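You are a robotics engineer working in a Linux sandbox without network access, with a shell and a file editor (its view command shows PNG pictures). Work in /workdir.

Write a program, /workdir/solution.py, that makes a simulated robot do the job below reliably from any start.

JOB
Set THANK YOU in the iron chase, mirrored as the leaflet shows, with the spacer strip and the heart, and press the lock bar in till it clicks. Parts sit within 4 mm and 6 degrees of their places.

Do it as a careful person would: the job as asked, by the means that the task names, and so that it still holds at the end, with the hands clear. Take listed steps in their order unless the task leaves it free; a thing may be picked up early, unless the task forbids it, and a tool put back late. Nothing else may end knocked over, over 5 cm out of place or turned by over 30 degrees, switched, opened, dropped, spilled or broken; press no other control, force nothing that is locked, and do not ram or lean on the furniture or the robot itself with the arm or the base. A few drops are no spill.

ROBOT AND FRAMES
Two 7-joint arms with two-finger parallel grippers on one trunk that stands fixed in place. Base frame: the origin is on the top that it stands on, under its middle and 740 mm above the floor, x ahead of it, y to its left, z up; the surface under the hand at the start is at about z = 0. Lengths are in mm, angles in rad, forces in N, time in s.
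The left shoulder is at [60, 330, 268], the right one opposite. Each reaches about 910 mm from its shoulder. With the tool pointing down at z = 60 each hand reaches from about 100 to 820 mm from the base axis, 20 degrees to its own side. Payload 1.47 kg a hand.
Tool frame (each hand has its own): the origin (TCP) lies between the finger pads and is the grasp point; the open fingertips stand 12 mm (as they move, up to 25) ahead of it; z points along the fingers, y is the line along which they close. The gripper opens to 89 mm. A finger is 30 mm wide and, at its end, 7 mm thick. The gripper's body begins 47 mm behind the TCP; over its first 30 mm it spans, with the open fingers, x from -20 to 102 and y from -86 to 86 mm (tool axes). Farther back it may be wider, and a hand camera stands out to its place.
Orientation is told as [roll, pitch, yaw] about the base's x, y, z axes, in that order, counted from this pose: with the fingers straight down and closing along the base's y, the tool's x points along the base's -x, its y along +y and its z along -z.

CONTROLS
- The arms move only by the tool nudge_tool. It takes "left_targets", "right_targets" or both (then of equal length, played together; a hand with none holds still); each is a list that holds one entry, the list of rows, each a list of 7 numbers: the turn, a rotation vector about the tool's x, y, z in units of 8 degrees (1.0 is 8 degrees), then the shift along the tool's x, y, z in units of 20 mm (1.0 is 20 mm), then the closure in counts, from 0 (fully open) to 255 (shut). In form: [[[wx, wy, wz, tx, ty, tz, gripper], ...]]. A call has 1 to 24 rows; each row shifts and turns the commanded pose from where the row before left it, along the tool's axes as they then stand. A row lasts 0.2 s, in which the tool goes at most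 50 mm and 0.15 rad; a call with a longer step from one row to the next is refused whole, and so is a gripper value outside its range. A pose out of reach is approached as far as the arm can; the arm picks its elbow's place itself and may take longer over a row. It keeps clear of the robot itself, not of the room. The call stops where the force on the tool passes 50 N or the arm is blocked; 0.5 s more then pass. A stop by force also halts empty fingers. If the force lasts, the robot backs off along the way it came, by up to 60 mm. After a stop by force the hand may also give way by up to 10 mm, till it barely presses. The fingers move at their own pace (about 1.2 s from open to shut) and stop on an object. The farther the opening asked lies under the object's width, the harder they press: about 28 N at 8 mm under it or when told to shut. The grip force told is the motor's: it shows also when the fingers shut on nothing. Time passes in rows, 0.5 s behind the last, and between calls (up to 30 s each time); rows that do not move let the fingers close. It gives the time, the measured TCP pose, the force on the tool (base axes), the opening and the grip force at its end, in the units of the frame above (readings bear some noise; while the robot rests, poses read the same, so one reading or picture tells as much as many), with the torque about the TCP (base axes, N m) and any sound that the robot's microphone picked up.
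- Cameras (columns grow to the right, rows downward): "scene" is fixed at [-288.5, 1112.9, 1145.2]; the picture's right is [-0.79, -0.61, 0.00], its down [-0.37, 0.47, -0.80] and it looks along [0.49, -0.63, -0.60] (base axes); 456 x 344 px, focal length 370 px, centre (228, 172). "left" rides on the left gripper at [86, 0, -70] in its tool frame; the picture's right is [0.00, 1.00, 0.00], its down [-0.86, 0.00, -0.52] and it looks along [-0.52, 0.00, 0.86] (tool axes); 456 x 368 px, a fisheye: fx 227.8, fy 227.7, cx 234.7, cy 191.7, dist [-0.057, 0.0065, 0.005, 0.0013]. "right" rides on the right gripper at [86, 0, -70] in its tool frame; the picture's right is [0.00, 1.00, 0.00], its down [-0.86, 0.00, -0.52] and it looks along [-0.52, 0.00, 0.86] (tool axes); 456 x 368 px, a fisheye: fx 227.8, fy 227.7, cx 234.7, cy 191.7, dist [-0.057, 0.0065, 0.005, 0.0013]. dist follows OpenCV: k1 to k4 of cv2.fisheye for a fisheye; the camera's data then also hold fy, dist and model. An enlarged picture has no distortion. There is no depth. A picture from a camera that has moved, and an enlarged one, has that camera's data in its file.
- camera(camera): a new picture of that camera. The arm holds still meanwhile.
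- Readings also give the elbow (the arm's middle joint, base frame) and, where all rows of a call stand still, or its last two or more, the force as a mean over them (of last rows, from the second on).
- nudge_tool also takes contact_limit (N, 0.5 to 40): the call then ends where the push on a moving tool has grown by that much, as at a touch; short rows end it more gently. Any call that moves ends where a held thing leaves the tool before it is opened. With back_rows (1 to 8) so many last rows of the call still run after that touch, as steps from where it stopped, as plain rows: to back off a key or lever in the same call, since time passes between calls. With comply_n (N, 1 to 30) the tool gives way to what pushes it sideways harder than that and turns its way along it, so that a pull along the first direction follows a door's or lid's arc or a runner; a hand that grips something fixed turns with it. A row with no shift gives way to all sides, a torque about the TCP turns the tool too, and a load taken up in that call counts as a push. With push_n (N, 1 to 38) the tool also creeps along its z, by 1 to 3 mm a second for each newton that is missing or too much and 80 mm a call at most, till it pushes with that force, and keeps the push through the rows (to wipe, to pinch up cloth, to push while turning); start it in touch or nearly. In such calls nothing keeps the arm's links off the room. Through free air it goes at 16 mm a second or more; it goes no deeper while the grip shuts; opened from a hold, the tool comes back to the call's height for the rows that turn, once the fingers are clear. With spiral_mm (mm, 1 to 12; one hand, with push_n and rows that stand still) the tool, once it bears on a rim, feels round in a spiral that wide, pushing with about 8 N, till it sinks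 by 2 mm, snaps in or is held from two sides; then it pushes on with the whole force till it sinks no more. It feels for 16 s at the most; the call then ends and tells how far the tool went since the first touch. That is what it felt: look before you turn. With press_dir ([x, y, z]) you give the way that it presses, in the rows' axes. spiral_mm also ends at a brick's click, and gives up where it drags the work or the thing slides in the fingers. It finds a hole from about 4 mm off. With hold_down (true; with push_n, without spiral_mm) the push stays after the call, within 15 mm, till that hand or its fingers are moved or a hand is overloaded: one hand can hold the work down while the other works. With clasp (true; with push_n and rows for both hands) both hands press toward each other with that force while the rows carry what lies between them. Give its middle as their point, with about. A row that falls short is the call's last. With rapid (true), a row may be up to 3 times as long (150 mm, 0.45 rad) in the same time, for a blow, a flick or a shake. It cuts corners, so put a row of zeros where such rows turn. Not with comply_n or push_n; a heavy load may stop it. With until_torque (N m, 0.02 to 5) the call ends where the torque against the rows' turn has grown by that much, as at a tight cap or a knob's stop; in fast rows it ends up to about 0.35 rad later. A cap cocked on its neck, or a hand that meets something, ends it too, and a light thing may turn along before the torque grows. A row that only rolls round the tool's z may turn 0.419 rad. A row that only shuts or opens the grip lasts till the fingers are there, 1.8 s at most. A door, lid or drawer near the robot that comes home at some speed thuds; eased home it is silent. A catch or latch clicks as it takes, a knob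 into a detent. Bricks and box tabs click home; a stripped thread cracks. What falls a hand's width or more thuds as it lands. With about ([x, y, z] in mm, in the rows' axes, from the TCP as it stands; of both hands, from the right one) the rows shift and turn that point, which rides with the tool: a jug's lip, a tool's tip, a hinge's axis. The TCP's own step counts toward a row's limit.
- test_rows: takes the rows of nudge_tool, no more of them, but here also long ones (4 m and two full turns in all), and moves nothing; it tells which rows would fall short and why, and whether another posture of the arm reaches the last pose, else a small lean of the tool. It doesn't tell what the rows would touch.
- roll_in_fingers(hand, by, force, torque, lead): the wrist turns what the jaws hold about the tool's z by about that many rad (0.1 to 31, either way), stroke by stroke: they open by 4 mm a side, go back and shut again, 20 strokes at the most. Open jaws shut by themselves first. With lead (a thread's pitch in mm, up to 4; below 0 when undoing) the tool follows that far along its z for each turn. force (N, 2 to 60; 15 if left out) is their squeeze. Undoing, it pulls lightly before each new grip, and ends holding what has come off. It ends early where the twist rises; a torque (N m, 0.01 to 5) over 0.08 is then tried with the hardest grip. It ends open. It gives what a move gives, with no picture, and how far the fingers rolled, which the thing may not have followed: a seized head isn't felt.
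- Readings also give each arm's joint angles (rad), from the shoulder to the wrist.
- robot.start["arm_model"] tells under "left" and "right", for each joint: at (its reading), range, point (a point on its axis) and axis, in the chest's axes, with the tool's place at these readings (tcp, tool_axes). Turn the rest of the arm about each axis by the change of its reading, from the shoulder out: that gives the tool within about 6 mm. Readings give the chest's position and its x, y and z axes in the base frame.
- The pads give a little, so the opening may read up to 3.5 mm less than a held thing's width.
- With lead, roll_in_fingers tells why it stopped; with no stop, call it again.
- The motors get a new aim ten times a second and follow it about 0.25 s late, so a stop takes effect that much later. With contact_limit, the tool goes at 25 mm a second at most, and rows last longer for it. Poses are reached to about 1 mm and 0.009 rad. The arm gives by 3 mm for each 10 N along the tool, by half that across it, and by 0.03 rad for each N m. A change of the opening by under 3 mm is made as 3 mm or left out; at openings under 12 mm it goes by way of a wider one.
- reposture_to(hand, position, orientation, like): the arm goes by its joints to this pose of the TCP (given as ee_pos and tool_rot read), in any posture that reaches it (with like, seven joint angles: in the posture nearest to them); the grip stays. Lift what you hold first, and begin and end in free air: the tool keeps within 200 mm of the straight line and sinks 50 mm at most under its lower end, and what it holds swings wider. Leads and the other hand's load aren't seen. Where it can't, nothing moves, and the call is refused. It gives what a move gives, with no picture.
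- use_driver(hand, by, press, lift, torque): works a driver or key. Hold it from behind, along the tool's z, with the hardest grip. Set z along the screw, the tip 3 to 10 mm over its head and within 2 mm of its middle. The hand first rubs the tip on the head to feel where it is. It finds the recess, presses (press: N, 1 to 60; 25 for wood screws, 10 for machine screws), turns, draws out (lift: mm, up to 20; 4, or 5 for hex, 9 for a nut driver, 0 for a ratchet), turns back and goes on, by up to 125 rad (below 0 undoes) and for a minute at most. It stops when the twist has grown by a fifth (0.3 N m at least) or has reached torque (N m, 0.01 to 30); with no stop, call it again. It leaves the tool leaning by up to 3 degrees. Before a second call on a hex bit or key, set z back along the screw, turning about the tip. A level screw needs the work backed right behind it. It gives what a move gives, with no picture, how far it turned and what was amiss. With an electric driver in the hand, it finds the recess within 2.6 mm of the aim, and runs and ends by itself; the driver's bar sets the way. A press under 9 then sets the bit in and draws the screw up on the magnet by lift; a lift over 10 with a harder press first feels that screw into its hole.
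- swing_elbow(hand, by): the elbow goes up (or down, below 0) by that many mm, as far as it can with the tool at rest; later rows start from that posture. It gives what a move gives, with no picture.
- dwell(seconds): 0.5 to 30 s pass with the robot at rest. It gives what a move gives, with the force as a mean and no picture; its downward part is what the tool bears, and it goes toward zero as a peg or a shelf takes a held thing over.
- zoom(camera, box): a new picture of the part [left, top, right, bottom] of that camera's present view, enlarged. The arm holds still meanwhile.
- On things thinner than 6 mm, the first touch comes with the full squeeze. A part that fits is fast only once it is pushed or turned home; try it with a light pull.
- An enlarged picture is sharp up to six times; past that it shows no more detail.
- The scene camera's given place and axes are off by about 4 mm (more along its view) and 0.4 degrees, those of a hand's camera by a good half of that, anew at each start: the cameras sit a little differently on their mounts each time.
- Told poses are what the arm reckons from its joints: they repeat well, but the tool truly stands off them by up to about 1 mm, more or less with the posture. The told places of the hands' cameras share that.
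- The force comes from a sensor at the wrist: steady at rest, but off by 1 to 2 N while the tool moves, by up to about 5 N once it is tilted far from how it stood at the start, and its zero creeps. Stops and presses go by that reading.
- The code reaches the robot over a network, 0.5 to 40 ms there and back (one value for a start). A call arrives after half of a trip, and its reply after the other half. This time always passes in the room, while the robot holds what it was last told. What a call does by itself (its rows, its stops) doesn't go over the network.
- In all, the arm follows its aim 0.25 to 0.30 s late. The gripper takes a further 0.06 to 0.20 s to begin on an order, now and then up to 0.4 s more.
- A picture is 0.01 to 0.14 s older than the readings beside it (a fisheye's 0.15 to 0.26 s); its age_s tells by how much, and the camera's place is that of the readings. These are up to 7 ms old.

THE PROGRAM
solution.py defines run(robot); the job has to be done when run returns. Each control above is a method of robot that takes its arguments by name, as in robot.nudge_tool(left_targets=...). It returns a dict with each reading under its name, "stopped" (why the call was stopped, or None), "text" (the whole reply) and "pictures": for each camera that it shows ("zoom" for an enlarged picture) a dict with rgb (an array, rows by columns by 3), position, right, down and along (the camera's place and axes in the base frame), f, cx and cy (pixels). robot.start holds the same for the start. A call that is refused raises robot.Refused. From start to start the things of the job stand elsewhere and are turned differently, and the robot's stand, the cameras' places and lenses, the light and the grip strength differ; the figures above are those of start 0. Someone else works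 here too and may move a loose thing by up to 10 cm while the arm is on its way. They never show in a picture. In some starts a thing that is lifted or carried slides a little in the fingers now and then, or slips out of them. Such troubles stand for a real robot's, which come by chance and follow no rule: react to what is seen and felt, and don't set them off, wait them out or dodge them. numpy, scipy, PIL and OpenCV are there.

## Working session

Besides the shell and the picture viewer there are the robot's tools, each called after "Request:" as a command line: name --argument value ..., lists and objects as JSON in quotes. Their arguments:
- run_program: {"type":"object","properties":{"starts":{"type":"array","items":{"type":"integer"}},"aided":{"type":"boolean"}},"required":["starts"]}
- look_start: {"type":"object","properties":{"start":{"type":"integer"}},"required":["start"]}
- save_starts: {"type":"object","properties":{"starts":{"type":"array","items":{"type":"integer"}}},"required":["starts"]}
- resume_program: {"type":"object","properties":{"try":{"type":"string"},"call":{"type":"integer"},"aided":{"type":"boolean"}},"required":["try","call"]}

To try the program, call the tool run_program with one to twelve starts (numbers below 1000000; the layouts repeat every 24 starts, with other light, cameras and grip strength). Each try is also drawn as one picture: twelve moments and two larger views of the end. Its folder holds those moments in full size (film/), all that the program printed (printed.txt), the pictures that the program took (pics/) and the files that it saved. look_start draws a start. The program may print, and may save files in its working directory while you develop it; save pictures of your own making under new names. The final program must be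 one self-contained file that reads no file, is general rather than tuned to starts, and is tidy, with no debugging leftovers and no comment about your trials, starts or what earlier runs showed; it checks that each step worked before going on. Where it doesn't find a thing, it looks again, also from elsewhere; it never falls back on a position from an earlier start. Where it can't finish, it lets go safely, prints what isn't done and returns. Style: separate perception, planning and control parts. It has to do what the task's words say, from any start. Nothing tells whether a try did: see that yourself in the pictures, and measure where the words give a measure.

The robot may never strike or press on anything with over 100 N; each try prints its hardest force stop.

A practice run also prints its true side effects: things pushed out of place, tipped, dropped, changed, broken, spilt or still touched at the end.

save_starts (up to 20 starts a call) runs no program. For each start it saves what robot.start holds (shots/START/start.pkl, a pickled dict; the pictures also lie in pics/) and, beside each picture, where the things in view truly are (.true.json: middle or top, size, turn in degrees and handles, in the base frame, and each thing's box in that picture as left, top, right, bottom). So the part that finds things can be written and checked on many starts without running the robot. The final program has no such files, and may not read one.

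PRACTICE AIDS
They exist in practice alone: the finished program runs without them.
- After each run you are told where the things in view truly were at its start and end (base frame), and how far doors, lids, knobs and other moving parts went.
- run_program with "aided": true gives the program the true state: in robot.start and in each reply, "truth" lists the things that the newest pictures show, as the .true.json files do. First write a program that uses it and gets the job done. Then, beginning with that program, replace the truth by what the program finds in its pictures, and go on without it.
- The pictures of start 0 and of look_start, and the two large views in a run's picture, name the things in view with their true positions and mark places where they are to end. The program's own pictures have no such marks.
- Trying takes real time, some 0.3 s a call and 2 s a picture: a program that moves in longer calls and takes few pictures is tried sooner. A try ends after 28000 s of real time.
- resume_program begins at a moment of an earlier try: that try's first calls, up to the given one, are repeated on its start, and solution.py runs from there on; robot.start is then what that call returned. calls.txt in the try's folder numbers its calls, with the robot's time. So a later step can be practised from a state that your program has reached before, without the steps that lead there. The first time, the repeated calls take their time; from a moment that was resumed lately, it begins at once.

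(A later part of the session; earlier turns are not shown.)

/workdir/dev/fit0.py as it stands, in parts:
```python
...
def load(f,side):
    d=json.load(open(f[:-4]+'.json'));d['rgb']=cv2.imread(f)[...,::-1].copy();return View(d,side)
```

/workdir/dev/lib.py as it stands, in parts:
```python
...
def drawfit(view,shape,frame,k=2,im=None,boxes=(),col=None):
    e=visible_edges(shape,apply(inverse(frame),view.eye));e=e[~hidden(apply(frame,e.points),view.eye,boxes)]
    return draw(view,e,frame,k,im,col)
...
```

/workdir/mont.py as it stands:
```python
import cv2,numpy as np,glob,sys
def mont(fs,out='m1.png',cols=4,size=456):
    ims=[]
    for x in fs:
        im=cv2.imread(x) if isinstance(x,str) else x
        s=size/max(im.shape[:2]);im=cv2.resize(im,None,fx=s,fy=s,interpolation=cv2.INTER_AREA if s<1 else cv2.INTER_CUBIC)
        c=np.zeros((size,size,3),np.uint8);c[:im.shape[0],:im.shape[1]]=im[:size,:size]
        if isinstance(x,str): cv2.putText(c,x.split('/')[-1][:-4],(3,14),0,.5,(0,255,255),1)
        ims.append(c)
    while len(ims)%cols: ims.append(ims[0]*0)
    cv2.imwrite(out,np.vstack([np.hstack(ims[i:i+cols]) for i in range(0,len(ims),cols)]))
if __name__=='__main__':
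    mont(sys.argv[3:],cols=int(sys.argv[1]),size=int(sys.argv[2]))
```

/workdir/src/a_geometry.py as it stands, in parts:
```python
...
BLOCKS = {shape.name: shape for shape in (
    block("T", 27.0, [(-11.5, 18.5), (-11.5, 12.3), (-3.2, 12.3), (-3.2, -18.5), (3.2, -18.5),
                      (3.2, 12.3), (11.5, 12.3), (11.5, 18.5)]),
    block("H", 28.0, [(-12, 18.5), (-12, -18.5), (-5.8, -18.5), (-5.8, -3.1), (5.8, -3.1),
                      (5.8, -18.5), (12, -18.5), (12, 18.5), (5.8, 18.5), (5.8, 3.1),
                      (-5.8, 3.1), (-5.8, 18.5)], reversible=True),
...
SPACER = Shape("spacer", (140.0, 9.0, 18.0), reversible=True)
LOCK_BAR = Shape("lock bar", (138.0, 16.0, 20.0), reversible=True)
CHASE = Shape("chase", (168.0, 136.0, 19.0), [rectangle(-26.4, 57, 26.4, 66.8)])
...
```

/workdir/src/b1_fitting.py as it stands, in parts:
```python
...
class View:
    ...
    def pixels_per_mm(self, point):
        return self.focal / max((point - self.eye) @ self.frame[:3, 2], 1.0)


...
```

```bash
cd /workdir && cat src/e_control.py src/f_job.py
```

```text
# =============================================================================
# Control
# =============================================================================

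class Trouble(Exception):
    """A step did not work out; the caller may look again and repeat it."""


class Hand:
    """One arm with its gripper."""

    def __init__(self, robot, side):
        self.robot, self.side = robot, side
        self.model = ArmModel(robot.start["arm_model"][side],
                              np.array(robot.start["chest position"]))
        self.read(robot.start)
        self.aim = self.pose.copy()     # the commanded pose, from which rows count
        self.closure = 0.0
        self.part = self.grasp = None   # what it holds, and the tool's pose in that part's frame

    def read(self, reply):
        side = self.side
        self.reply = reply
        self.pose = pose(reply[side + "_ee_pos"],
                         Rotation.from_euler("xyz", reply[side + "_tool_rot"]).as_matrix()
                         @ TOOL_DOWN)
        self.joints = np.array(reply[side + "_joint angles"])
        self.force = np.array(reply[side + "_wrist_force"])
        self.opening = reply[side + "_width"]

    def boxes(self):
        load = placed(inverse(self.grasp), self.part.boxes) if self.part else []
        return hand_boxes(min(self.opening, FULLY_OPEN)) + load

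    def holds(self):
        return self.part is not None and -5 < self.opening - grip_width(self.part, self.grasp) < 2

    def rows(self, waypoints, step):
        rows, last = [], self.aim
        for waypoint in waypoints:
            shift = waypoint[:3, 3] - last[:3, 3]
            spin = rotation_vector(last[:3, :3].T @ waypoint[:3, :3])
            count = int(max(np.linalg.norm(shift) / step, np.linalg.norm(spin) / 0.14)) + 1
            for k in range(count):
                axes = last[:3, :3] @ rotation(spin * k / count)
                row = [*spin / count / np.radians(8), *axes.T @ shift / count / 20, self.closure]
                rows.append([float(value) for value in row])
            last = waypoint
        return rows

    def nudge(self, rows, **options):
        self.read(self.robot.nudge_tool(**{self.side + "_targets": [rows]}, **options))
        return not self.reply["stopped"] and "out of reach" not in self.reply["text"]

    def follow(self, waypoints, step=45.0, **options):
        """Moves through the waypoints in straight lines; tells whether it got to the last."""
        rows = self.rows(waypoints, step)
        done = all(self.nudge(rows[i:i + 24], **options) for i in range(0, len(rows), 24))
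        shift, angle = distance(self.pose, waypoints[-1])
        self.aim = (waypoints[-1] if done and shift < 1.2 and angle < 0.01 else self.pose).copy()
        return done and shift < 6 and angle < 0.05

    def feel(self, waypoints, limit=4.0, step=3.0):
        """Like follow, but slowly and only as far as nothing is in the way."""
        return self.follow(waypoints, step, contact_limit=limit)

    def shift(self, vector, step=20.0):
        return self.follow([pose(vector) @ self.aim], step)

    def reposture(self, target, joints):
        orientation = Rotation.from_matrix(target[:3, :3] @ TOOL_DOWN).as_euler("xyz")
        try:
            self.read(self.robot.reposture_to(hand=self.side, position=target[:3, 3].tolist(),
                                              orientation=orientation.tolist(),
                                              like=[float(angle) for angle in joints]))
        except self.robot.Refused:
            return False
        arrived = distance(self.pose, target)[0] < 4
        self.aim = (target if arrived else self.pose).copy()
        return arrived

    def set_opening(self, opening):
        closure = float(np.clip((FULLY_OPEN - opening) / 0.35, 0, 255))
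        if closure != self.closure:
            self.closure = closure
            self.nudge([[0, 0, 0, 0, 0, 0, closure]])

    def grip(self, part, grasp):
        self.part, self.grasp = part, grasp
        self.set_opening(0)
        return self.holds()

    def release(self, spare):
        """Opens the fingers by `spare` beyond the part's width; gives the part's pose."""
        frame = self.pose @ inverse(self.grasp)
        self.set_opening(grip_width(self.part, self.grasp) + spare)
        self.part = self.grasp = None
        return frame


# =============================================================================
# The job
# =============================================================================

class Job:
    def __init__(self, robot):
        self.hands = {side: Hand(robot, side) for side in ("left", "right")}
        self.cameras = {side: Camera(robot, hand) for side, hand in self.hands.items()}
        models = {side: hand.model for side, hand in self.hands.items()}
        self.world = World([np.array(robot.start["chest position"][:2])]
                           + [model.base for model in models.values()])
        self.planner = Planner(self.world, models)
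        self.active = self.hands["left"]
        self.failed = []        # (side, tool pose) of grasps that the arm could not get to

    # ------------------------------------------------------------- getting about

    def other(self, hand):
        return self.hands["right" if hand.side == "left" else "left"]

    def check_load(self, hand):
        """Notes where a part fell, if it has left the fingers."""
        if hand.part and not hand.holds():
            shape, frame = hand.part, hand.pose @ inverse(hand.grasp)
            hand.part = hand.grasp = None
            self.world.lose(shape, frame[:3, 3])
            raise Trouble(f"the {shape.name} slipped out")

    def travel(self, hand, target, *then):
        """Brings the tool to the target, in a posture from which it can go on as given."""
        (joints,), (cost,) = hand.model.postures([target], *([later] for later in then))
        if cost == np.inf:
            raise Trouble("out of reach")
        tuck, (shift, angle) = tuck_of(joints), distance(hand.pose, target)
        if tuck == tuck_of(hand.joints) and (not tuck or (shift < 60 and angle < 0.5)):
            if hand.follow(self.planner.route(hand.side, hand.aim, hand.joints, target, joints,
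                                              hand.boxes(), hand.part)):
                return self.check_load(hand)
        self.check_load(hand)
        hand.follow([raised(hand.aim, 200)])
        self.check_load(hand)
        for height in np.linspace(target[2, 3], 200, 4):
            (joints,), _ = hand.model.solve(raised(target, height)[None], [joints], 12)
        arrived = hand.reposture(raised(target, 200), joints) and hand.follow([target])
        self.check_load(hand)
        if not arrived:
            raise Trouble("the arm did not get there")

    def park(self, hand):
        sign = np.sign(hand.model.base[1])
        rest = tool_pose((150, sign * 620, 380), np.pi + sign * 1.27)
        if distance(hand.pose, rest)[0] > 30:
            hand.follow([raised(hand.aim, 300)])
            self.travel(hand, rest)

    def use(self, side):
        self.active = self.hands[side]
        self.park(self.other(self.active))
        return self.active

    def go_to_look(self, target, eyes):
        """Brings a camera to one of the eyes; gives that camera, or None."""
        sides = [self.active.side, self.other(self.active).side]
        for side, tool in self.planner.viewpoints(target, eyes, sides)[:3]:
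            with suppress(Trouble):
                self.use(side).set_opening(FULLY_OPEN)
                self.travel(self.active, tool)
                return self.cameras[side]

    # ------------------------------------------------------------- finding things

    def sightings(self, camera, top, thorough):
        world = self.world
        top = top.without(world.leaflet_boxes())
        known = placed(world.chase, world.contents()) if world.seated else []
        return camera.find_parts(top, known + world.pillar_boxes(top.eye), thorough)

    def survey(self, thorough):
        """Looks the whole table over from above, each hand on its own side."""
        world, tops, sightings = self.world, [], []
        for side, span in product(self.hands, (165, 495)):
            hand, camera = self.use(side), self.cameras[side]
            y = np.sign(hand.model.base[1]) * span
            if span > 200 and not thorough and not tops[-1].green()[-3 if y < 0 else 2].any():
                continue
            hand.set_opening(FULLY_OPEN)
            self.travel(hand, tool_pose((400, y, 470), np.pi, 0.12) @ pose(-CAMERA_IN_TOOL[:3, 3]))
            camera.calibrate()
            tops.append(camera.top_view((10, y - 270), (620, y + 270)))
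            if not world.seated:
                world.mat = find_mat(tops)
                world.leaflet = world.mat and find_leaflet(tops, world.mat)
            sightings += self.sightings(camera, tops[-1], thorough)
        world.take_in(sightings)

    def look_around(self, point, reach=170):
        """Looks at the table around a point; gives the parts found there."""
        eyes = [(point[0] + dx, point[1] + dy, 310) for dx, dy in
                ((0, 0), (70, 0), (140, 0), (-70, 0), (70, 90), (70, -90))]
        camera = self.go_to_look(point * (1, 1, 0), eyes)
        if camera:
            top = camera.top_view(point[:2] - reach, point[:2] + reach)
            self.world.take_in(self.sightings(camera, top, True))

    def find(self, shape):
        """Makes sure that the world has a pose for the part."""
        world = self.world
        if shape in world.lost:
            self.look_around(world.lost[shape])
        if not world.knows(shape):
            self.survey(thorough=True)
        if not world.knows(shape):
            raise Trouble(f"the {shape.name} is nowhere to be seen")

    def inspect(self, camera, shape, guess):
        """Measures a loose part from where the hand stands; gives the pictures."""
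        seen = camera.measure(shape, guess, self.world.things(shape))
        if seen is None:
            self.world.lose(shape, guess[:3, 3])
            raise Trouble(f"the {shape.name} is not where it was")
        self.world.loose[shape], views = seen
        return views

    def find_bar_face(self):
        """Looks at the lock bar's top, or at one of its sides if it has fallen over."""
        world = self.world
        frame = world.loose[LOCK_BAR]
        middle, face = frame[:3, 3], frame[:3, 2] * np.sign(frame[2, 2] + 1e-9)
        eyes = [middle + 190 * Z + dx * X for dx in (0, 60, -60)] if face[2] > 0.7 else [
            middle + 175 * Z + 125 * sign * face + dx * frame[:3, 0]
            for sign in (1, -1) for dx in (0, 50, -50)]
        camera = self.go_to_look(middle, eyes)
        if camera is None:
            raise Trouble("no view of the lock bar")
        views = self.inspect(camera, LOCK_BAR, frame)
        frame = world.loose[LOCK_BAR]
        if (frame[:3, 2] @ (views[0].eye - middle) > 0) != shows_slots(
                views, frame @ turn(np.pi * X * (frame[:3, 2] @ (views[0].eye - middle) < 0))):
            world.loose[LOCK_BAR] = frame @ turn(np.pi * X)
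        world.bar_face_known = True

    def locate_chase(self, hand):
        load = [(frame, half + 1.5) for frame, half in placed(hand.pose, hand.boxes()[9:])]
        frame, views = self.cameras[hand.side].measure_chase(self.world.chase,
                                                             self.world.contents(), load)
        if frame is None:
            self.world.lose(CHASE, self.world.chase[:3, 3])
            raise Trouble("the chase is not where it was")
        self.world.chase = frame
        return views

    def check_grasp(self, hand):
        """Measures how the part sits in the fingers."""
        self.check_load(hand)
        grasp = self.cameras[hand.side].measure_held(hand.part, hand.grasp)
        if grasp is None:
            raise Trouble(f"the {hand.part.name} does not sit in the fingers as it should")
        hand.grasp = grasp

    # ------------------------------------------------------------- handling parts

    def approach(self, shape):
        """Brings a hand over the part and measures it from there; gives the transfer to make."""
        world = self.world
        for _ in range(4):
            options = [one for one in self.planner.transfers(shape) if not any(
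                side == one.side and distance(tool, one.frame @ one.grasp) < (3, 0.05)
                for side, tool in self.failed)]
            if not options:
                world.lose(shape, world.loose[shape][:3, 3])
                raise Trouble(f"no way to take the {shape.name}")
            plan = options[0]
            hand = self.use(plan.side)
            hand.set_opening(max(plan.opening, 50))
            self.failed.append((plan.side, plan.frame @ plan.grasp))
            self.travel(hand, standoff(plan.frame, plan.grasp), plan.frame @ plan.grasp)
            self.failed.pop()
            views = self.inspect(self.cameras[plan.side], shape, plan.frame)
            frame = world.loose[shape]
            if shape is LOCK_BAR and frame[2, 2] > 0.7 and not shows_slots(views, frame):
                world.loose[shape] = frame @ turn(np.pi * X)
                continue
            shift, angle = distance(frame, plan.frame)
            still = self.planner.pickups(plan.side, shape, frame, [(plan.grasp, 0.0)])
            if still and shift < 12 and angle < 0.2:
                return replace(still[0], goal=plan.goal)
        raise Trouble(f"the {shape.name} does not stay in place")

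    def pick(self, hand, shape, plan):
        tool, up = plan.frame @ plan.grasp, plan.frame[:3, :3] @ upper_axis(plan.frame)
        hand.set_opening(plan.opening)
        if not (hand.follow([pose(40 * up) @ tool, pose(24 * up) @ tool], 15)
                and hand.feel([tool], 5.0, 4.0) and hand.grip(shape, plan.grasp)):
            hand.part = hand.grasp = None
            hand.set_opening(plan.opening)
            hand.shift(STANDOFF * up)
            self.world.lose(shape, plan.frame[:3, 3])
            raise Trouble(f"the fingers missed the {shape.name}")
        del self.world.loose[shape]
        hand.follow([pose(10 * up) @ hand.aim, pose(10 * up + 35 * Z) @ hand.aim], 12)
        self.check_load(hand)

    def put_down(self, hand, goal):
        """Sets the held part down on the mat, by feel."""
        shape = hand.part
        self.travel(hand, pose(45 * Z) @ goal @ hand.grasp, goal @ hand.grasp)
        with suppress(Trouble):
            self.check_grasp(hand)
        self.check_load(hand)
        hand.feel([pose(8 * Z) @ goal @ hand.grasp], 5.0, 5.0)
        self.check_load(hand)
        hand.feel([pose(-1.5 * Z) @ goal @ hand.grasp], 4.0, 1.5)
        self.check_load(hand)
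        self.world.loose[shape] = hand.release(14)
        hand.shift(STANDOFF * Z)

    def stage(self, hand):
        """Sets the held part down where it can be taken up again."""
        goal = self.planner.resting_place(hand.side, hand.part, hand.grasp)
        if goal is None:
            raise Trouble(f"no place for the {hand.part.name}")
        self.put_down(hand, goal)

    def pass_over(self, giver):
        """The other hand takes the strip by the side that is to be up, and sets it down."""
        shape, taker = giver.part, self.other(giver)
        offer, grasp = self.planner.meeting(shape, giver.side, giver.grasp)
        self.travel(giver, offer)
        self.check_grasp(giver)
        frame = giver.pose @ inverse(giver.grasp)
        taker.set_opening(grip_width(shape, grasp) + 30)
        self.travel(taker, frame @ grasp @ pose(-150 * Z), frame @ grasp)
        taker.follow([frame @ grasp @ pose(-STANDOFF * Z)], 25)
        frame = self.cameras[taker.side].measure_offered(
            shape, frame, placed(giver.pose, finger_boxes(giver.opening, 4.0)))
        taken = (frame is not None and taker.follow([frame @ grasp @ pose(-30 * Z)], 15)
                 and taker.feel([frame @ grasp], 5.0, 4.0) and taker.grip(shape, grasp))
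        leaver = giver if taken else taker
        leaver.part = leaver.grasp = None
        leaver.set_opening(55)
        leaver.follow([leaver.aim @ pose(-150 * Z)], 25)
        self.use(self.other(leaver).side)
        if not taken:
            raise Trouble(f"the other hand missed the {shape.name}")
        self.stage(taker)

    def seat(self, hand):
        """Lowers the held part beside its slot, slides it up to its neighbours and lets go."""
        world, shape = self.world, hand.part
        x, y, _ = entry_offset(shape)

        def tool(*offset):
            return world.chase @ pose(offset) @ slot_of(shape) @ hand.grasp

        self.travel(hand, tool(x, y, HOVER), tool(x, y, 8))
        for _ in range(3):
            self.check_grasp(hand)
            self.locate_chase(hand)
            if distance(hand.pose, tool(x, y, HOVER)) < (5,):
                break
            hand.follow([tool(x, y, HOVER)], 15)
        height, = self.planner.release_heights(shape, [hand.grasp])
        if height == np.inf:
            raise Trouble(f"the {shape.name} has slid too far in the fingers")
        if shape is LOCK_BAR:
            lowered = (hand.follow([tool(0, -4, 26)], 10) and hand.feel([tool(0, -4, 16.8)])
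                       and hand.follow([tool(0, 0.4, 16.8), tool(0, y, 16.8)], 1.0)
                       and hand.feel([tool(0, y, height)], 4.0, 1.0))
        else:
            lowered = hand.follow([tool(x, y, 26)], 10) and hand.feel([tool(x, y, height + 0.3)])
            if lowered and shape is not SPACER:
                hand.follow([tool(0.3, 0.3, height + 0.3)], 0.8)
        self.check_load(hand)
        if not lowered:
            hand.shift(HOVER * world.chase[:3, 2])
            raise Trouble(f"the {shape.name} met something on its way down")
        world.seated[shape] = inverse(world.chase) @ hand.release(5)
        hand.shift(35 * world.chase[:3, 2], 10)

    def fingertips(self, hand, x, y, height):
        """The tool's pose, turned as it is, with the shut fingers' lowest edge at that place
        over the bed."""
        axes = self.world.chase[:3, :3].T @ hand.aim[:3, :3]
        lean = axes[2, 0]
        end = (x + 13 * np.tanh(20 * lean) * axes[0, 0], y,
               BED_Z + height + FINGER_HALF_WIDTH * abs(lean))
        return self.world.chase @ pose(end, axes) @ pose(-fingertip(0) * Z)

    def push_spacer(self, hand):
        """Pushes the spacer, and with it the first line, up to the head."""
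        y = slot_of(SPACER)[1, 3] - SPACER.half[1] - FINGER_THICKNESS
        start, end = y - 21, y + 0.4
        hand.set_opening(0)
        if hand.follow([self.fingertips(hand, 0, start, 30)], 15) and hand.feel(
                [self.fingertips(hand, 0, start, 5)], 5.0, 4.0):
            hand.follow([self.fingertips(hand, 0, end - 3, 5)], 3.0)
            hand.feel([self.fingertips(hand, 0, end, 5)], 5.0, 0.8)
        hand.follow([self.fingertips(hand, 0, end - 4, 8), self.fingertips(hand, 0, end - 4, 55)], 12)

    def press_bar(self, hand):
        """Presses the lock bar down till it clicks."""
        y = slot_of(LOCK_BAR)[1, 3] - 1.0
        hand.set_opening(0)
        hand.follow([self.fingertips(hand, 0, y, 40)], 10)
        hand.feel([self.fingertips(hand, 0, y, 18)], 3.0, 2.0)
        for _ in range(14):
            hand.shift(-1.0 * self.world.chase[:3, 2])
            print(hand.reply["text"], inverse(self.world.chase) @ hand.pose[:, 3])
            if hand.force[2] > 42 or "click" in hand.reply["text"]:
                break
        hand.follow([self.fingertips(hand, 0, y, 60)], 10)

    def check_seat(self, hand, shape):
        """Measures where the part has come to lie; if that isn't its slot, it counts as loose."""
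        world = self.world
        del world.seated[shape]
        self.inspect(self.cameras[hand.side], shape, world.chase @ slot_of(shape))
        frame = inverse(world.chase) @ world.loose[shape]
        shift, angle = distance(frame, slot_of(shape))
        if shift > 3.5 or angle > 0.08:
            raise Trouble(f"the {shape.name} lies {shift:.0f} mm and {angle:.2f} rad off its slot")
        del world.loose[shape]
        world.seated[shape] = slot_of(shape)

    def advance(self, shape):
        """Makes one transfer of the part toward its slot."""
        world = self.world
        self.find(CHASE)
        self.find(shape)
        if shape is LOCK_BAR and not world.bar_face_known:
            self.find_bar_face()
        plan = self.approach(shape)
        hand = self.hands[plan.side]
        self.pick(hand, shape, plan)
        if plan.goal is not None:
            self.put_down(hand, plan.goal)
        elif shape in STRIPS and upper_axis(plan.frame)[2] < 1:
            self.pass_over(hand)
        else:
            self.seat(hand)
            if shape is SPACER:
                self.push_spacer(hand)
            if shape is LOCK_BAR:
                self.press_bar(hand)
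            hand.set_opening(60)
            self.check_seat(hand, shape)

    def empty_hands(self):
        for hand in self.hands.values():
            for _ in range(2):
                with suppress(Trouble):
                    if hand.part:
                        self.stage(hand)

    def set_part(self, shape):
        for _ in range(10):
            try:
                self.advance(shape)
            except Trouble as trouble:
                print(f"Again: {trouble}.")
                self.empty_hands()
            if shape in self.world.seated:
                return
        raise Trouble(f"the {shape.name} is not set")

    def run(self):
        self.survey(thorough=False)
        for shape in STEPS:
            self.set_part(shape)


def run(robot):
    job = Job(robot)
    try:
        job.run()
        print("THANK YOU is set and locked.")
    except Trouble as trouble:
        print(f"Not done: {trouble}.")
    for hand in job.hands.values():
        with suppress(Trouble):
            job.park(hand)
```

```bash
cd /workdir && cat dev/hook.py dev/lib.py build.sh
```

```text
# ---- DEV HOOK
import time as _time, pickle as _pickle
np.set_printoptions(precision=2, suppress=True, linewidth=200)
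_S = dict(n=0, truth={}, t0=_time.time(), fits=[], calls=0)
def _short(n):
    n=n.replace('letter ','').replace(' block','').replace('iron ','').replace(' strip','')
    return n.upper() if len(n)==1 else n
def _show(F):
    return f"({F[0,3]:.1f},{F[1,3]:.1f},{F[2,3]:.1f} y{np.degrees(heading(F)):.1f} T{np.degrees(np.arccos(np.clip(F[2,2],-1,1))):.1f})"
def _rel(F):
    return f"[{F[0,3]:.2f} {F[1,3]:.2f} {F[2,3]:.2f} r{np.degrees(rotation_vector(F[:3,:3])).round(1)}]"
def _true(shape):
    t=_S['truth'].get(shape.name)
    return '' if not t else f"true({t['centre'][0]:.0f},{t['centre'][1]:.0f},{t['centre'][2]-shape.relief/2:.1f} y{t['yaw']:.0f} T{t['tilt']})"
def _log(*a): print(f"#{_S['n']} {_S.get('t',0):.0f}s", *a)
class _Robot:
    def __init__(s, r): s.r=r; s.start=r.start; s.Refused=r.Refused
    def __getattr__(s, name):
        def call(**k):
            try: o=getattr(s.r,name)(**k)
            except s.Refused as e:
                _S['n']+=1; _log('REFUSED',name,str(e)[:200]); raise
            _S['n']+=1; _S['t']=o.get('time_s',_S.get('t',0))
            for t in o.get('truth',[]) or []: _S['truth'][_short(t['name'])]=t
            extra=[l for l in o['text'].split('\n') if not l.split(':')[0].startswith(('time_s','left_','right_','chest')) and l.strip()]
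            if name!='zoom' and (o.get('stopped') or any(w in o['text'] for w in ('reach','sound','click','thud'))): _log('  !',name[:6],str(o.get('stopped'))[:60],' '.join(e for e in extra if 'joints allow' not in e and not e.startswith('stopped in'))[:200],o.get(('left' if 'left_targets' in k else 'right')+'_wrist_force'))
            return o
        return call
_zoom=Camera.zoom
def _z(s,p):
    v=_zoom(s,p); v.n=_S['n']; _S['fits'].append(('view',v.n,v.frame,v.focal,v.centre,s.hand.pose,s.hand.opening)); return v
Camera.zoom=_z
_fit=fit_shape
def fit_shape(views,shape,guess,*a,**k):
    f=_fit(views,shape,guess,*a,**k); _S['last']=(f,views,k.get('boxes',())); return f
def _wrap(cls,name,before=None,after=None):
    f=getattr(cls,name)
    def g(s,*a,**k):
        if before: before(s,*a,**k)
        r=f(s,*a,**k)
        if after: after(r,s,*a,**k)
        return r
    setattr(cls,name,g)
def _keep(kind,shape,guess):
    f,views,boxes=_S['last']; _S['fits'].append((kind,[v.n for v in views],shape.name,f.frame,f.score,guess,boxes)); return f
_wrap(Camera,'calibrate',after=lambda r,s:_log('mount',s.hand.side,None if s.mount_error is None else _rel(s.mount_error)))
_wrap(Camera,'measure',after=lambda r,s,sh,g,b:(lambda f:_log('measure',sh.name,r is not None,f'{f.score:.2f}',_show(f.frame),_true(sh),'vs guess',_rel(inverse(g)@f.frame)))(_keep('measure',sh,g)))
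_wrap(Camera,'measure_offered',after=lambda r,s,sh,g,b:(lambda f:_log('offered',sh.name,f'{f.score:.2f}',_rel(inverse(g)@f.frame)))(_keep('offered',sh,g)))
_wrap(Camera,'measure_held',after=lambda r,s,sh,g:(lambda f:_log('held',sh.name,f'{f.score:.2f}',r is not None and _rel(g@inverse(r)),f'w{s.hand.opening}'))(_keep('held',sh,s.hand.pose@inverse(g))))
_wrap(Camera,'measure_chase',after=lambda r,s,g,c,b:(lambda f:_log('chase',f'{f.score:.2f}',f.count,_show(f.frame),_true(CHASE),_rel(inverse(g)@f.frame)))(_keep('chase',CHASE,g)))
_wrap(World,'take_in',after=lambda r,s,x:_log('world',s.leaflet and np.round(s.leaflet),'chase',s.chase is not None and _show(s.chase),'missing',[b.name for b in [*BLOCKS.values(),*STRIPS] if b not in s.loose and b not in s.seated],'off',[(k.name,_show(F),_true(k)) for k,F in s.loose.items() if k.name in _S['truth'] and np.linalg.norm(F[:2,3]-_S['truth'][k.name]['centre'][:2])>8]))
_wrap(Job,'pick',before=lambda s,h,sh,p:_log('PICK',sh.name,h.side,f'cost {p.cost:.1f} open {p.opening} tuck {tuck_of(h.joints)}','grasp',p.grasp[:3,3].round(1),p.grasp[:3,0].round(2),'goal',p.goal is not None and _show(p.goal)))
_wrap(Hand,'reposture',after=lambda r,s,t,j:_log('reposture',s.side,r,tuck_of(j),t[:3,3].round()))
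_wrap(Hand,'release',before=lambda s,sp:_log('release',s.part.name,_rel(inverse(slot_of(s.part))@inverse(_S['job'].world.chase)@s.pose@inverse(s.grasp)) if s.part in STEPS else '','F',s.force))
_run=run
def run(robot):
    init=Job.__init__
    def i2(s,r): init(s,r); _S['job']=s
    Job.__init__=i2
    try: _run(_Robot(robot))
    finally:
        _pickle.dump(_S['fits'],open('fits.pkl','wb')); _log('real',round(_time.time()-_S['t0']),'cpu',round(_time.process_time()))
import glob,pickle,sys,time,os,json
sys.path.insert(0,'/workdir')
from mont import mont
for f in sorted(glob.glob('/workdir/src/*.py')): exec(compile(open(f).read(),f,'exec'))
np.set_printoptions(precision=2,suppress=True,linewidth=170)
def short(n):
    n=n.replace('letter ','').replace(' block','').replace('iron ','').replace(' strip','')
    return n.upper() if len(n)==1 else n
def draw(view,edges,frame,k=2,im=None,col=None):
    if im is None: im=cv2.resize(view.rgb.astype(np.uint8)[...,::-1].copy(),None,fx=k,fy=k,interpolation=cv2.INTER_CUBIC)
    if len(edges.points):
      for u,p in zip(view.project(apply(frame,edges.points)),edges.polar): cv2.circle(im,tuple(np.round((u+.5)*k-.5).astype(int).tolist()),max(1,k//2),col or((0,255,255) if p else (255,0,255)),-1)
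    return im
def drawfit(view,shape,frame,k=2,im=None,boxes=(),col=None):
    e=visible_edges(shape,apply(inverse(frame),view.eye));e=e[~hidden(apply(frame,e.points),view.eye,boxes)]
    return draw(view,e,frame,k,im,col)
def truepose(t,shape):
    c=np.array(t['centre'])-[0,0,shape.relief/2]
    return pose(c,rotation(np.radians(t['yaw'])*Z))
def show(F):
    return f"({F[0,3]:.1f},{F[1,3]:.1f},{F[2,3]:.1f} y{np.degrees(heading(F)):.1f} T{np.degrees(np.arccos(np.clip(F[2,2],-1,1))):.1f})"
def survey_logs():
    out={}
    for f in sorted(glob.glob('/workdir/runs/0[01][09]_start*/log.pkl')):
        s=int(f.split('start')[1].split('/')[0]);L,T=pickle.load(open(f,'rb'))
        me={st['side']:camera_mount_error(View(st['fingers']),st['tool'],st['opening']) for st in L if 'fingers' in st}
        out[s]=([[View(t,me[st['side']]) for t in st['tiles']] for st in L],{short(k):v for k,v in T.items()})
    return out
def bgr(a): return np.clip(a,0,255).astype(np.uint8)[...,::-1].copy()
#!/bin/bash
cd /workdir; cat src/*.py > solution.py; [ "$1" = final ] || cat dev/hook.py >> solution.py; [ -n "$2" ] && cat "$2" >> solution.py; python3 -c "import ast;ast.parse(open('solution.py').read())"; python3 -m pyflakes solution.py 2>/dev/null | head; wc -l solution.py
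```

```bash
cd /workdir && ls runs/011_start0 && wc -l runs/011_start0/printed.txt && cut -c1-190 runs/011_start0/printed.txt | sed -n 1,130p
```

```text
calls.txt
film
film.png
fits.pkl
pics
printed.txt
solution.py
268 runs/011_start0/printed.txt
#6 17s mount left [-0.69 1.70 -1.42 r[-0.   0.1  0. ]]
#11 24s mount left [-0.69 1.70 -1.42 r[-0.   0.1  0. ]]
#19 35s mount right [0.08 0.42 -2.26 r[-0.1 -0.1  0.2]]
#23 35s world [536. 133. 552.] chase (292.9,152.2,19.8 y-89.8 T2.3) missing [] off []
#28 49s measure T True 0.95 (493.2,335.7,17.0 y-112.6 T0.5) true(494,337,18.4 y-112 T0) vs guess [1.63 2.64 -0.83 r[-1.7 -0.7  0.1]]
#28 49s PICK T left cost 0.0 open 56.0 tuck 0 grasp [ 2.   0.  25.2] [-1.  0.  0.] goal False
#34 58s held T 0.91 [1.10 0.22 -0.09 r[-0.  -0.4 -0.1]] w42.0
#36 58s chase 0.55 465 (294.1,152.3,19.9 y-90.3 T0.6) true(295,150,18.0 y-90 T0) [-0.07 1.18 0.05 r[-2.9  0.4 -0.5]]
Again: the chase is not where it was.
#39 69s held T 0.86 [-0.22 -0.24 0.66 r[ 0.1 -1.1 -0. ]] w42.0
#41 73s   ! nudge_tool ['left_targets'] stopped in row 7 (left hand): the force on the tool changed by as much as was asked; the commanded pose now lies on the row's line, as far along as th
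#41 73s release T [94.42 97.65 -12.54 r[-1.6  2.3 90. ]] F [-0.2  0.1  0.2]
#50 80s world [536. 133. 552.] chase (295.5,153.3,18.6 y-90.2 T0.6) missing [] off [('spacer', '(224.6,305.1,9.6 y160.1 T2.6)', 'true(207,305,17.0 y158 T7)')]
#53 85s measure T True 0.94 (425.2,0.6,16.8 y0.3 T0.6) true(424,1,18.4 y0 T0) vs guess [-0.20 0.08 -0.84 r[ 0.2 -0.6  0.1]]
#53 85s PICK T left cost 0.0 open 56.0 tuck 0 grasp [ 2.   0.  25.2] [-1.  0.  0.] goal False
#60 102s held T 0.89 [0.73 0.28 -1.08 r[-0.2 -0.2  0.1]] w42.0
#62 102s chase 0.54 467 (294.7,151.3,18.6 y-90.4 T0.5) true(295,150,18.0 y-90 T0) [1.96 -0.77 0.11 r[-0.6 -0.3 -0.1]]
Again: the chase is not where it was.
#65 112s held T 0.32 [-0.85 -0.43 1.70 r[ 0.1 -1.9  0.1]] w42.0
#67 116s   ! nudge_tool ['left_targets'] stopped in row 7 (left hand): the force on the tool changed by as much as was asked; the commanded pose now lies on the row's line, as far along as t
#67 116s release T [95.06 96.10 -3.42 r[-0.1 -0.5 90. ]] F [-0.5  0.4  0.5]
#76 123s world [536. 133. 552.] chase (295.3,151.6,17.5 y-90.2 T0.7) missing [] off [('spacer', '(224.8,299.9,18.0 y160.2 T2.9)', 'true(207,305,17.0 y158 T7)')]
#79 128s measure T True 0.92 (426.0,0.1,16.9 y-0.3 T0.5) true(425,0,18.4 y0 T0) vs guess [0.84 0.01 -1.83 r[ 0.2  0.1 -0.1]]
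#79 128s PICK T left cost 0.0 open 56.0 tuck 0 grasp [ 2.   0.  25.2] [-1.  0.  0.] goal False
#86 145s held T 0.91 [0.08 0.21 -0.60 r[-0.  -0.6 -0. ]] w42.0
#88 145s chase 0.76 466 (294.6,148.5,16.3 y-90.2 T0.3) true(295,150,18.0 y-90 T0) [3.09 -0.72 -1.17 r[ 0.4 -0.6  0.1]]
#91 150s release T [-0.58 -0.05 3.79 r[-0.1 -0.  -0. ]] F [-1.5  1.7  0.9]
#95 153s measure T True 0.89 (328.4,91.5,20.6 y-90.3 T1.0) true(329,93,22.4 y-90 T0) vs guess [-0.72 -0.13 -0.24 r[-0.5 -1.1 -0.1]]
#99 162s measure H True 0.90 (349.3,-3.5,16.8 y77.8 T0.4) true(349,-5,18.4 y-102 T0) vs guess [-2.09 -2.23 -4.53 r[ 1.6  0.  -0.8]]
#99 162s PICK H left cost 0.0 open 56.0 tuck 0 grasp [ 0.   0.  25.2] [-1.  0.  0.] goal False
#106 176s held H 0.92 [-0.61 0.21 -0.23 r[-0.   0.7 -0. ]] w42.0
#108 176s chase 0.79 392 (294.6,148.4,16.3 y-90.4 T0.6) true(295,150,18.0 y-90 T0) [0.11 0.07 0.01 r[ 0.3  0.  -0.2]]
#111 180s release H [-0.56 0.03 8.41 r[0.  0.3 0.2]] F [-1.9  0.6 -0.5]
#115 184s measure H True 0.90 (327.6,119.4,21.0 y-90.4 T0.3) true(328,121,22.4 y90 T0) vs guess [-1.37 -0.95 -0.14 r[-0.4 -0.4 -0.1]]
#118 190s reposture left True 1 [172. 475. 200.]
#120 192s measure A True 0.83 (197.7,475.1,14.4 y-158.1 T14.4) true(195,473,14.3 y-158 T14) vs guess [-4.51 1.39 -2.56 r[-0.8 -0.4 -0.2]]
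#120 192s PICK A left cost 2.0 open 56.0 tuck 1 grasp [ 0.   0.  25.2] [1. 0. 0.] goal False
#126 200s REFUSED reposture_to it found no way there; nothing moved
#126 200s reposture left False 0 [326. 149. 200.]
Again: the arm did not get there.
#128 201s REFUSED reposture_to it found no way there; nothing moved
#128 201s reposture left False 0 [375.   0. 200.]
#130 202s REFUSED reposture_to it found no way there; nothing moved
#130 202s reposture left False 0 [375.   0. 200.]
#131 204s   ! nudge_tool ['left_targets'] None left joints allow a turn about the tool's z of: [4.014, -0.175] heard: thud [-0.4, -0.5, 0.0]
Again: the A slipped out.
#133 205s REFUSED reposture_to it found no way there; nothing moved
#133 205s reposture left False 0 [148. 522. 221.]
#135 211s reposture left True 0 [242. 428. 221.]
#140 212s world [536. 133. 552.] chase (294.6,148.4,16.3 y-90.4 T0.6) missing ['A'] off [('spacer', '(224.8,299.9,18.0 y160.2 T2.9)', 'true(207,305,17.0 y158 T7)')]
#141 217s mount left [-0.69 1.70 -1.42 r[-0.   0.1  0. ]]
#157 225s mount left [-0.69 1.70 -1.42 r[-0.   0.1  0. ]]
#171 237s mount right [0.08 0.42 -2.26 r[-0.1 -0.1  0.2]]
#183 243s mount right [0.08 0.42 -2.26 r[-0.1 -0.1  0.2]]
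#190 243s world [536. 133. 552.] chase (293.5,152.1,21.3 y-89.9 T3.0) missing [] off []
#195 256s measure A True 0.89 (184.8,493.2,13.0 y115.9 T18.3) true(186,492,14.3 y116 T19) vs guess [-0.52 -1.44 -1.40 r[-0.9 -0.  -0.3]]
#195 256s PICK A left cost 0.9 open 56.0 tuck 0 grasp [ 0.   0.  25.2] [-1.  0.  0.] goal False
#202 268s held A 0.85 [-0.22 0.31 -0.56 r[-0.  -0.2 -0.1]] w42.0
#204 268s chase 0.50 296 (294.3,151.5,21.2 y-90.1 T1.1) true(295,150,18.0 y-90 T0) [0.59 0.79 -0.18 r[-1.8  0.1 -0.2]]
#206 269s held A 0.86 [0.50 0.04 0.10 r[-0.   0.1  0.1]] w42.0
#208 269s chase 0.46 287 (296.2,148.8,19.9 y-90.4 T2.8) true(295,150,18.0 y-90 T0) [1.03 0.89 0.50 r[-0.3  0.5  0.1]]
#210 273s   ! nudge_tool ['left_targets'] stopped in row 8 (left hand): the force on the tool changed by as much as was asked; the commanded pose now lies on the row's line, as far along as 
Again: the A met something on its way down.
#214 284s held A 0.22 [0.85 0.00 -0.49 r[-0.   1.3  0. ]] w42.0
#216 289s   ! nudge_tool ['left_targets'] stopped in row 7 (left hand): the force on the tool changed by as much as was asked; the commanded pose now lies on the row's line, as far along as 
#216 289s release A [147.16 45.57 -1.05 r[ 0.  -1.5 90.5]] F [0.  0.3 0.7]
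#221 293s measure A True 0.93 (374.7,-1.0,18.7 y0.3 T0.8) true(371,-1,18.4 y0 T0) vs guess [-0.58 -0.59 0.82 r[ 0.7 -0.7  0.2]]
#221 293s PICK A left cost 0.0 open 56.0 tuck 0 grasp [ 0.   0.  25.2] [-1.  0.  0.] goal False
#228 309s held A 0.88 [-0.73 0.17 -0.11 r[-0.1 -0.3  0. ]] w42.0
#230 309s chase 0.45 285 (296.1,148.9,18.2 y-90.5 T1.7) true(295,150,18.0 y-90 T0) [-0.44 -0.37 0.26 r[-0.5 -0.  -0.1]]
#232 313s   ! nudge_tool ['left_targets'] stopped in row 8 (left hand): the force on the tool changed by as much as was asked; the commanded pose now lies on the row's line, as far along as 
Again: the A met something on its way down.
#236 324s held A 0.21 [1.04 -0.07 -0.56 r[-0.   1.4  0. ]] w42.0
#238 328s   ! nudge_tool ['left_targets'] stopped in row 7 (left hand): the force on the tool changed by as much as was asked; the commanded pose now lies on the row's line, as far along as 
#238 328s release A [146.79 47.29 -0.70 r[ 0.3 -1.1 90.4]] F [-0.2  0.4  0.6]
#243 333s measure A True 0.92 (374.6,0.0,18.7 y-0.0 T0.9) true(371,0,18.4 y0 T0) vs guess [-0.93 -0.21 0.38 r[ 0.6 -0.8 -0.1]]
#243 333s PICK A left cost 0.0 open 56.0 tuck 0 grasp [ 0.   0.  25.2] [-1.  0.  0.] goal False
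#250 349s held A 0.89 [0.04 0.22 -0.13 r[-0.1 -0.4  0. ]] w42.0
#252 349s chase 0.65 290 (295.1,149.1,17.7 y-90.5 T1.5) true(295,150,18.0 y-90 T0) [-0.37 0.09 0.28 r[-0.3  0.  -0.1]]
#254 352s   ! nudge_tool ['left_targets'] stopped in row 8 (left hand): the force on the tool changed by as much as was asked; the commanded pose now lies on the row's line, as far along as 
Again: the A met something on its way down.
#258 363s held A 0.21 [0.52 0.06 -0.90 r[-0.   1.8  0. ]] w42.0
#260 368s   ! nudge_tool ['left_targets'] stopped in row 7 (left hand): the force on the tool changed by as much as was asked; the commanded pose now lies on the row's line, as far along as 
#260 368s release A [147.12 46.36 -1.22 r[ 0.6 -1.  90.5]] F [0.1 0.5 0.6]
#265 372s measure A True 0.93 (374.1,-0.5,18.6 y-0.1 T0.8) true(371,-1,18.4 y0 T0) vs guess [-0.29 -0.61 1.07 r[ 0.1 -0.9 -0. ]]
#265 372s PICK A left cost 0.0 open 56.0 tuck 0 grasp [ 0.   0.  25.2] [-1.  0.  0.] goal False
#272 389s held A 0.88 [0.01 0.14 0.11 r[-0.1 -0.8  0.1]] w42.0
#274 389s chase 0.64 299 (295.6,149.3,17.8 y-90.5 T1.4) true(295,150,18.0 y-90 T0) [-0.15 0.43 0.12 r[ 0.  0. -0.]]
#276 392s   ! nudge_tool ['left_targets'] stopped in row 8 (left hand): the force on the tool changed by as much as was asked; the commanded pose now lies on the row's line, as far along as 
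Again: the A met something on its way down.
#280 404s held A 0.81 [0.53 -0.41 -0.23 r[0.  0.1 0.1]] w42.0
#282 408s   ! nudge_tool ['left_targets'] stopped in row 7 (left hand): the force on the tool changed by as much as was asked; the commanded pose now lies on the row's line, as far along as 
#282 408s release A [147.96 46.82 -0.16 r[ 0.7 -1.6 90.7]] F [0.  0.7 0.9]
#287 412s measure A True 0.92 (375.1,-0.4,18.8 y-0.1 T0.9) true(372,-1,18.4 y0 T0) vs guess [-0.16 0.17 0.03 r[ 0.6 -0.5 -0.3]]
#287 412s PICK A left cost 0.0 open 56.0 tuck 0 grasp [ 0.   0.  25.2] [-1.  0.  0.] goal False
#294 429s held A 0.83 [-0.65 0.06 0.15 r[ 0.  -0.5  0. ]] w42.0
#296 429s chase 0.65 290 (295.5,149.3,17.6 y-90.5 T1.2) true(295,150,18.0 y-90 T0) [-0.02 -0.08 -0.24 r[0.3 0.  0. ]]
#298 432s   ! nudge_tool ['left_targets'] stopped in row 7 (left hand): the force on the tool changed by as much as was asked; the commanded pose now lies on the row's line, as far along as 
Again: the A met something on its way down.
#302 443s held A 0.21 [0.27 -0.64 -0.10 r[0.1 0.1 0.1]] w42.0
#304 448s   ! nudge_tool ['left_targets'] stopped in row 7 (left hand): the force on the tool changed by as much as was asked; the commanded pose now lies on the row's line, as far along as 
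#304 448s release A [147.21 47.20 -0.18 r[ 0.5 -1.5 90.1]] F [0.1 0.5 0.8]
#309 452s measure A True 0.93 (375.6,0.5,18.7 y-0.6 T0.9) true(372,1,18.4 y-1 T0) vs guess [0.03 0.32 -0.06 r[ 0.6 -0.4 -0.2]]
#309 452s PICK A left cost 0.0 open 56.0 tuck 0 grasp [ 0.   0.  25.2] [-1.  0.  0.] goal False
#316 468s held A 0.89 [-0.07 0.18 -0.07 r[-0.  -0.7  0. ]] w42.0
#318 468s chase 0.65 292 (295.4,149.3,17.5 y-90.5 T1.2) true(295,150,18.0 y-90 T0) [-0.01 -0.13 -0.09 r[ 0.  0. -0.]]
#320 472s   ! nudge_tool ['left_targets'] stopped in row 8 (left hand): the force on the tool changed by as much as was asked; the commanded pose now lies on the row's line, as far along as 
Again: the A met something on its way down.
#324 483s held A 0.22 [0.53 0.04 -0.48 r[-0.   1.7  0. ]] w42.0
#326 488s   ! nudge_tool ['left_targets'] stopped in row 7 (left hand): the force on the tool changed by as much as was asked; the commanded pose now lies on the row's line, as far along as 
#326 488s release A [147.19 47.27 -1.06 r[ 0.5 -1.1 90.6]] F [0.  0.4 0.5]
#331 492s measure A True 0.92 (375.0,-0.1,18.8 y0.0 T0.9) true(372,0,18.4 y0 T0) vs guess [-0.44 -0.34 1.04 r[ 0.4 -0.6 -0. ]]
#331 492s PICK A left cost 0.0 open 56.0 tuck 0 grasp [ 0.   0.  25.2] [-1.  0.  0.] goal False
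#338 508s held A 0.86 [0.65 0.24 0.04 r[-0.  -0.6  0. ]] w42.0
#340 508s chase 0.66 304 (295.4,149.2,17.6 y-90.5 T1.4) true(295,150,18.0 y-90 T0) [0.05 0.09 0.08 r[-0.2  0.  -0. ]]
#343 513s release A [-1.14 -0.47 5.19 r[-0.   0.4 -0.4]] F [-2.9  5.   4.2]
#347 517s measure A True 0.86 (329.6,149.4,21.3 y-89.6 T0.4) true(329,150,22.4 y-90 T0) vs guess [-1.65 -0.12 -0.12 r[ 1.6 -0.6  0.9]]
#350 522s measure N True 0.92 (136.9,35.5,8.9 y7.5 T1.1) true(137,35,10.3 y-172 T0) vs guess [0.63 -1.09 0.77 r[-0.1  0.7 -0.1]]
#350 522s PICK N left cost 0.0 open 56.0 tuck 0 grasp [ 0.   0.  25.2] [1. 0. 0.] goal False
#356 532s held N 0.87 [-0.64 0.59 0.60 r[-0.3 -0.4 -0.1]] w42.0
#358 532s chase 0.54 421 (296.4,150.0,18.5 y-90.0 T0.4) true(295,150,18.0 y-90 T0) [-0.77 0.91 0.90 r[ 1.4 -0.3  0.5]]
#360 534s held N 0.85 [-0.04 0.05 -0.07 r[-0.   0.1 -0.1]] w42.0
#362 534s chase 0.48 396 (298.2,151.1,13.5 y-90.3 T6.2) true(295,150,18.0 y-90 T0) [0.43 -0.83 -1.33 r[ 2.  -1.1 -0.4]]
#364 535s held N 0.85 [-0.46 -0.08 -0.61 r[-0.   0.  -0.1]] w42.0
#366 535s chase 0.74 312 (295.8,151.8,17.2 y-90.4 T1.8) true(295,150,18.0 y-90 T0) [0.07 -1.45 -0.22 r[ 0.4  0.5 -0.4]]
#369 539s release N [-0.34 0.40 8.97 r[-0.   0.2 -0.3]] F [0.  0.1 0. ]
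#373 543s measure N True 0.84 (330.0,181.6,22.1 y-90.1 T1.5) true(328,179,22.4 y90 T0) vs guess [-0.52 0.03 0.18 r[-1.5  1.   0.1]]
#376 548s measure K True 0.94 (219.8,563.0,17.9 y134.2 T0.4) true(221,561,18.4 y134 T0) vs guess [-1.68 -1.31 0.59 r[ 0.4 -0.   0.4]]
#376 548s PICK K left cost 0.0 open 56.0 tuck 0 grasp [-2.   0.  25.2] [-1.  0.  0.] goal False
#382 560s held K 0.91 [0.34 0.15 -0.78 r[-0.1 -0.7 -0. ]] w42.0
```

```bash
cd /workdir && ls runs/011_start0/pics | head -8; cat > dev/log.py <<'EOF'
from lib import *
class V(View):
    def __init__(s,rgb,frame,focal,centre):
        s.frame=frame;s.eye=frame[:3,3];s.focal=focal;s.centre=centre;s.rgb=np.asarray(rgb,np.float32);s.tones=np.sqrt(cv2.GaussianBlur(s.rgb,(0,0),0.8)+4)
SH={**BLOCKS,'spacer':SPACER,'lock bar':LOCK_BAR,'chase':CHASE}
class Log:
    def __init__(s,run):
        s.dir=glob.glob(f'/workdir/runs/{run}*')[0]
        s.L=pickle.load(open(s.dir+'/fits.pkl','rb'))
        s.vs={e[1]:e for e in s.L if e[0]=='view'}
        s.fits=[e for e in s.L if e[0]!='view']
        s.pics=sorted(glob.glob(s.dir+'/pics/*zoom*.png'))
        s.order={n:i for i,n in enumerate(sorted(s.vs))}
    def view(s,n):
        e=s.vs[n]
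        v=V(cv2.imread(s.pics[s.order[n]])[...,::-1],e[2],e[3],e[4]);v.n=n;v.tool=e[5];v.opening=e[6];return v
    def fit(s,n):
        return [e for e in s.fits if n in e[1]][0]
EOF
cd dev && python3 -c "
from log import *
l=Log('011_start0');print(len(l.pics),len(l.vs),l.pics[:3],l.pics[-1],max(l.vs))
ims=[]
for n in (88,274,366):
    k,ns,name,F,sc,g,bx=l.fit(n)
    for m in ns: ims.append(drawfit(l.view(m),CHASE,F,2,boxes=bx))
    print([i.shape for i in ims[-2:]],l.view(n).eye,l.view(n).pixels_per_mm(F[:3,3]))
mont(ims[2:4],2)
"; cat ../mont.py
```

```text
000_left.json
000_left.png
000_right.json
000_right.png
000_scene.json
000_scene.png
008_zoom.json
008_zoom.png
252 252 ['/workdir/runs/011_start0/pics/008_zoom.png', '/workdir/runs/011_start0/pics/009_zoom.png', '/workdir/runs/011_start0/pics/010_zoom.png'] /workdir/runs/011_start0/pics/819_zoom.png 762
[(912, 912, 3), (912, 912, 3)] [327.33 176.96 158.39] 1.233435322183983
[(912, 912, 3), (912, 912, 3)] [330.96 232.06 158.1 ] 1.823448798198097
[(912, 912, 3), (912, 912, 3)] [325.63  94.39 155.72] 2.5495983840783083
import cv2,numpy as np,glob,sys
def mont(fs,out='m1.png',cols=4,size=456):
    ims=[]
    for x in fs:
        im=cv2.imread(x) if isinstance(x,str) else x
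        s=size/max(im.shape[:2]);im=cv2.resize(im,None,fx=s,fy=s,interpolation=cv2.INTER_AREA if s<1 else cv2.INTER_CUBIC)
        c=np.zeros((size,size,3),np.uint8);c[:im.shape[0],:im.shape[1]]=im[:size,:size]
        if isinstance(x,str): cv2.putText(c,x.split('/')[-1][:-4],(3,14),0,.5,(0,255,255),1)
        ims.append(c)
    while len(ims)%cols: ims.append(ims[0]*0)
    cv2.imwrite(out,np.vstack([np.hstack(ims[i:i+cols]) for i in range(0,len(ims),cols)]))
if __name__=='__main__':
    mont(sys.argv[3:],cols=int(sys.argv[1]),size=int(sys.argv[2]))Traceback (most recent call last):
  File "<string>", line 9, in <module>
    mont(ims[2:4],2)
    ~~~~^^^^^^^^^^^^
  File "/workdir/mont.py", line 11, in mont
    cv2.imwrite(out,np.vstack([np.hstack(ims[i:i+cols]) for i in range(0,len(ims),cols)]))
    ~~~~~~~~~~~^^^^^^^^^^^^^^^^^^^^^^^^^^^^^^^^^^^^^^^^^^^^^^^^^^^^^^^^^^^^^^^^^^^^^^^^^^^
cv2.error: OpenCV(4.12.0) :-1: error: (-5:Bad argument) in function 'imwrite'
> Overload resolution failed:
>  - Expected 'filename' to be a str or path-like object
>  - Expected 'filename' to be a str or path-like object
```

```bash
cd /workdir/dev && python3 -c "
from log import *
l=Log('011_start0')
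ims=[]
for n in (88,274,366):
    k,ns,name,F,sc,g,bx=l.fit(n)
    for m in ns: ims.append(drawfit(l.view(m),CHASE,F,2,boxes=bx))
mont(ims[0:4],'/workdir/m1.png',2,800)
"
```

```text
(no output)
```

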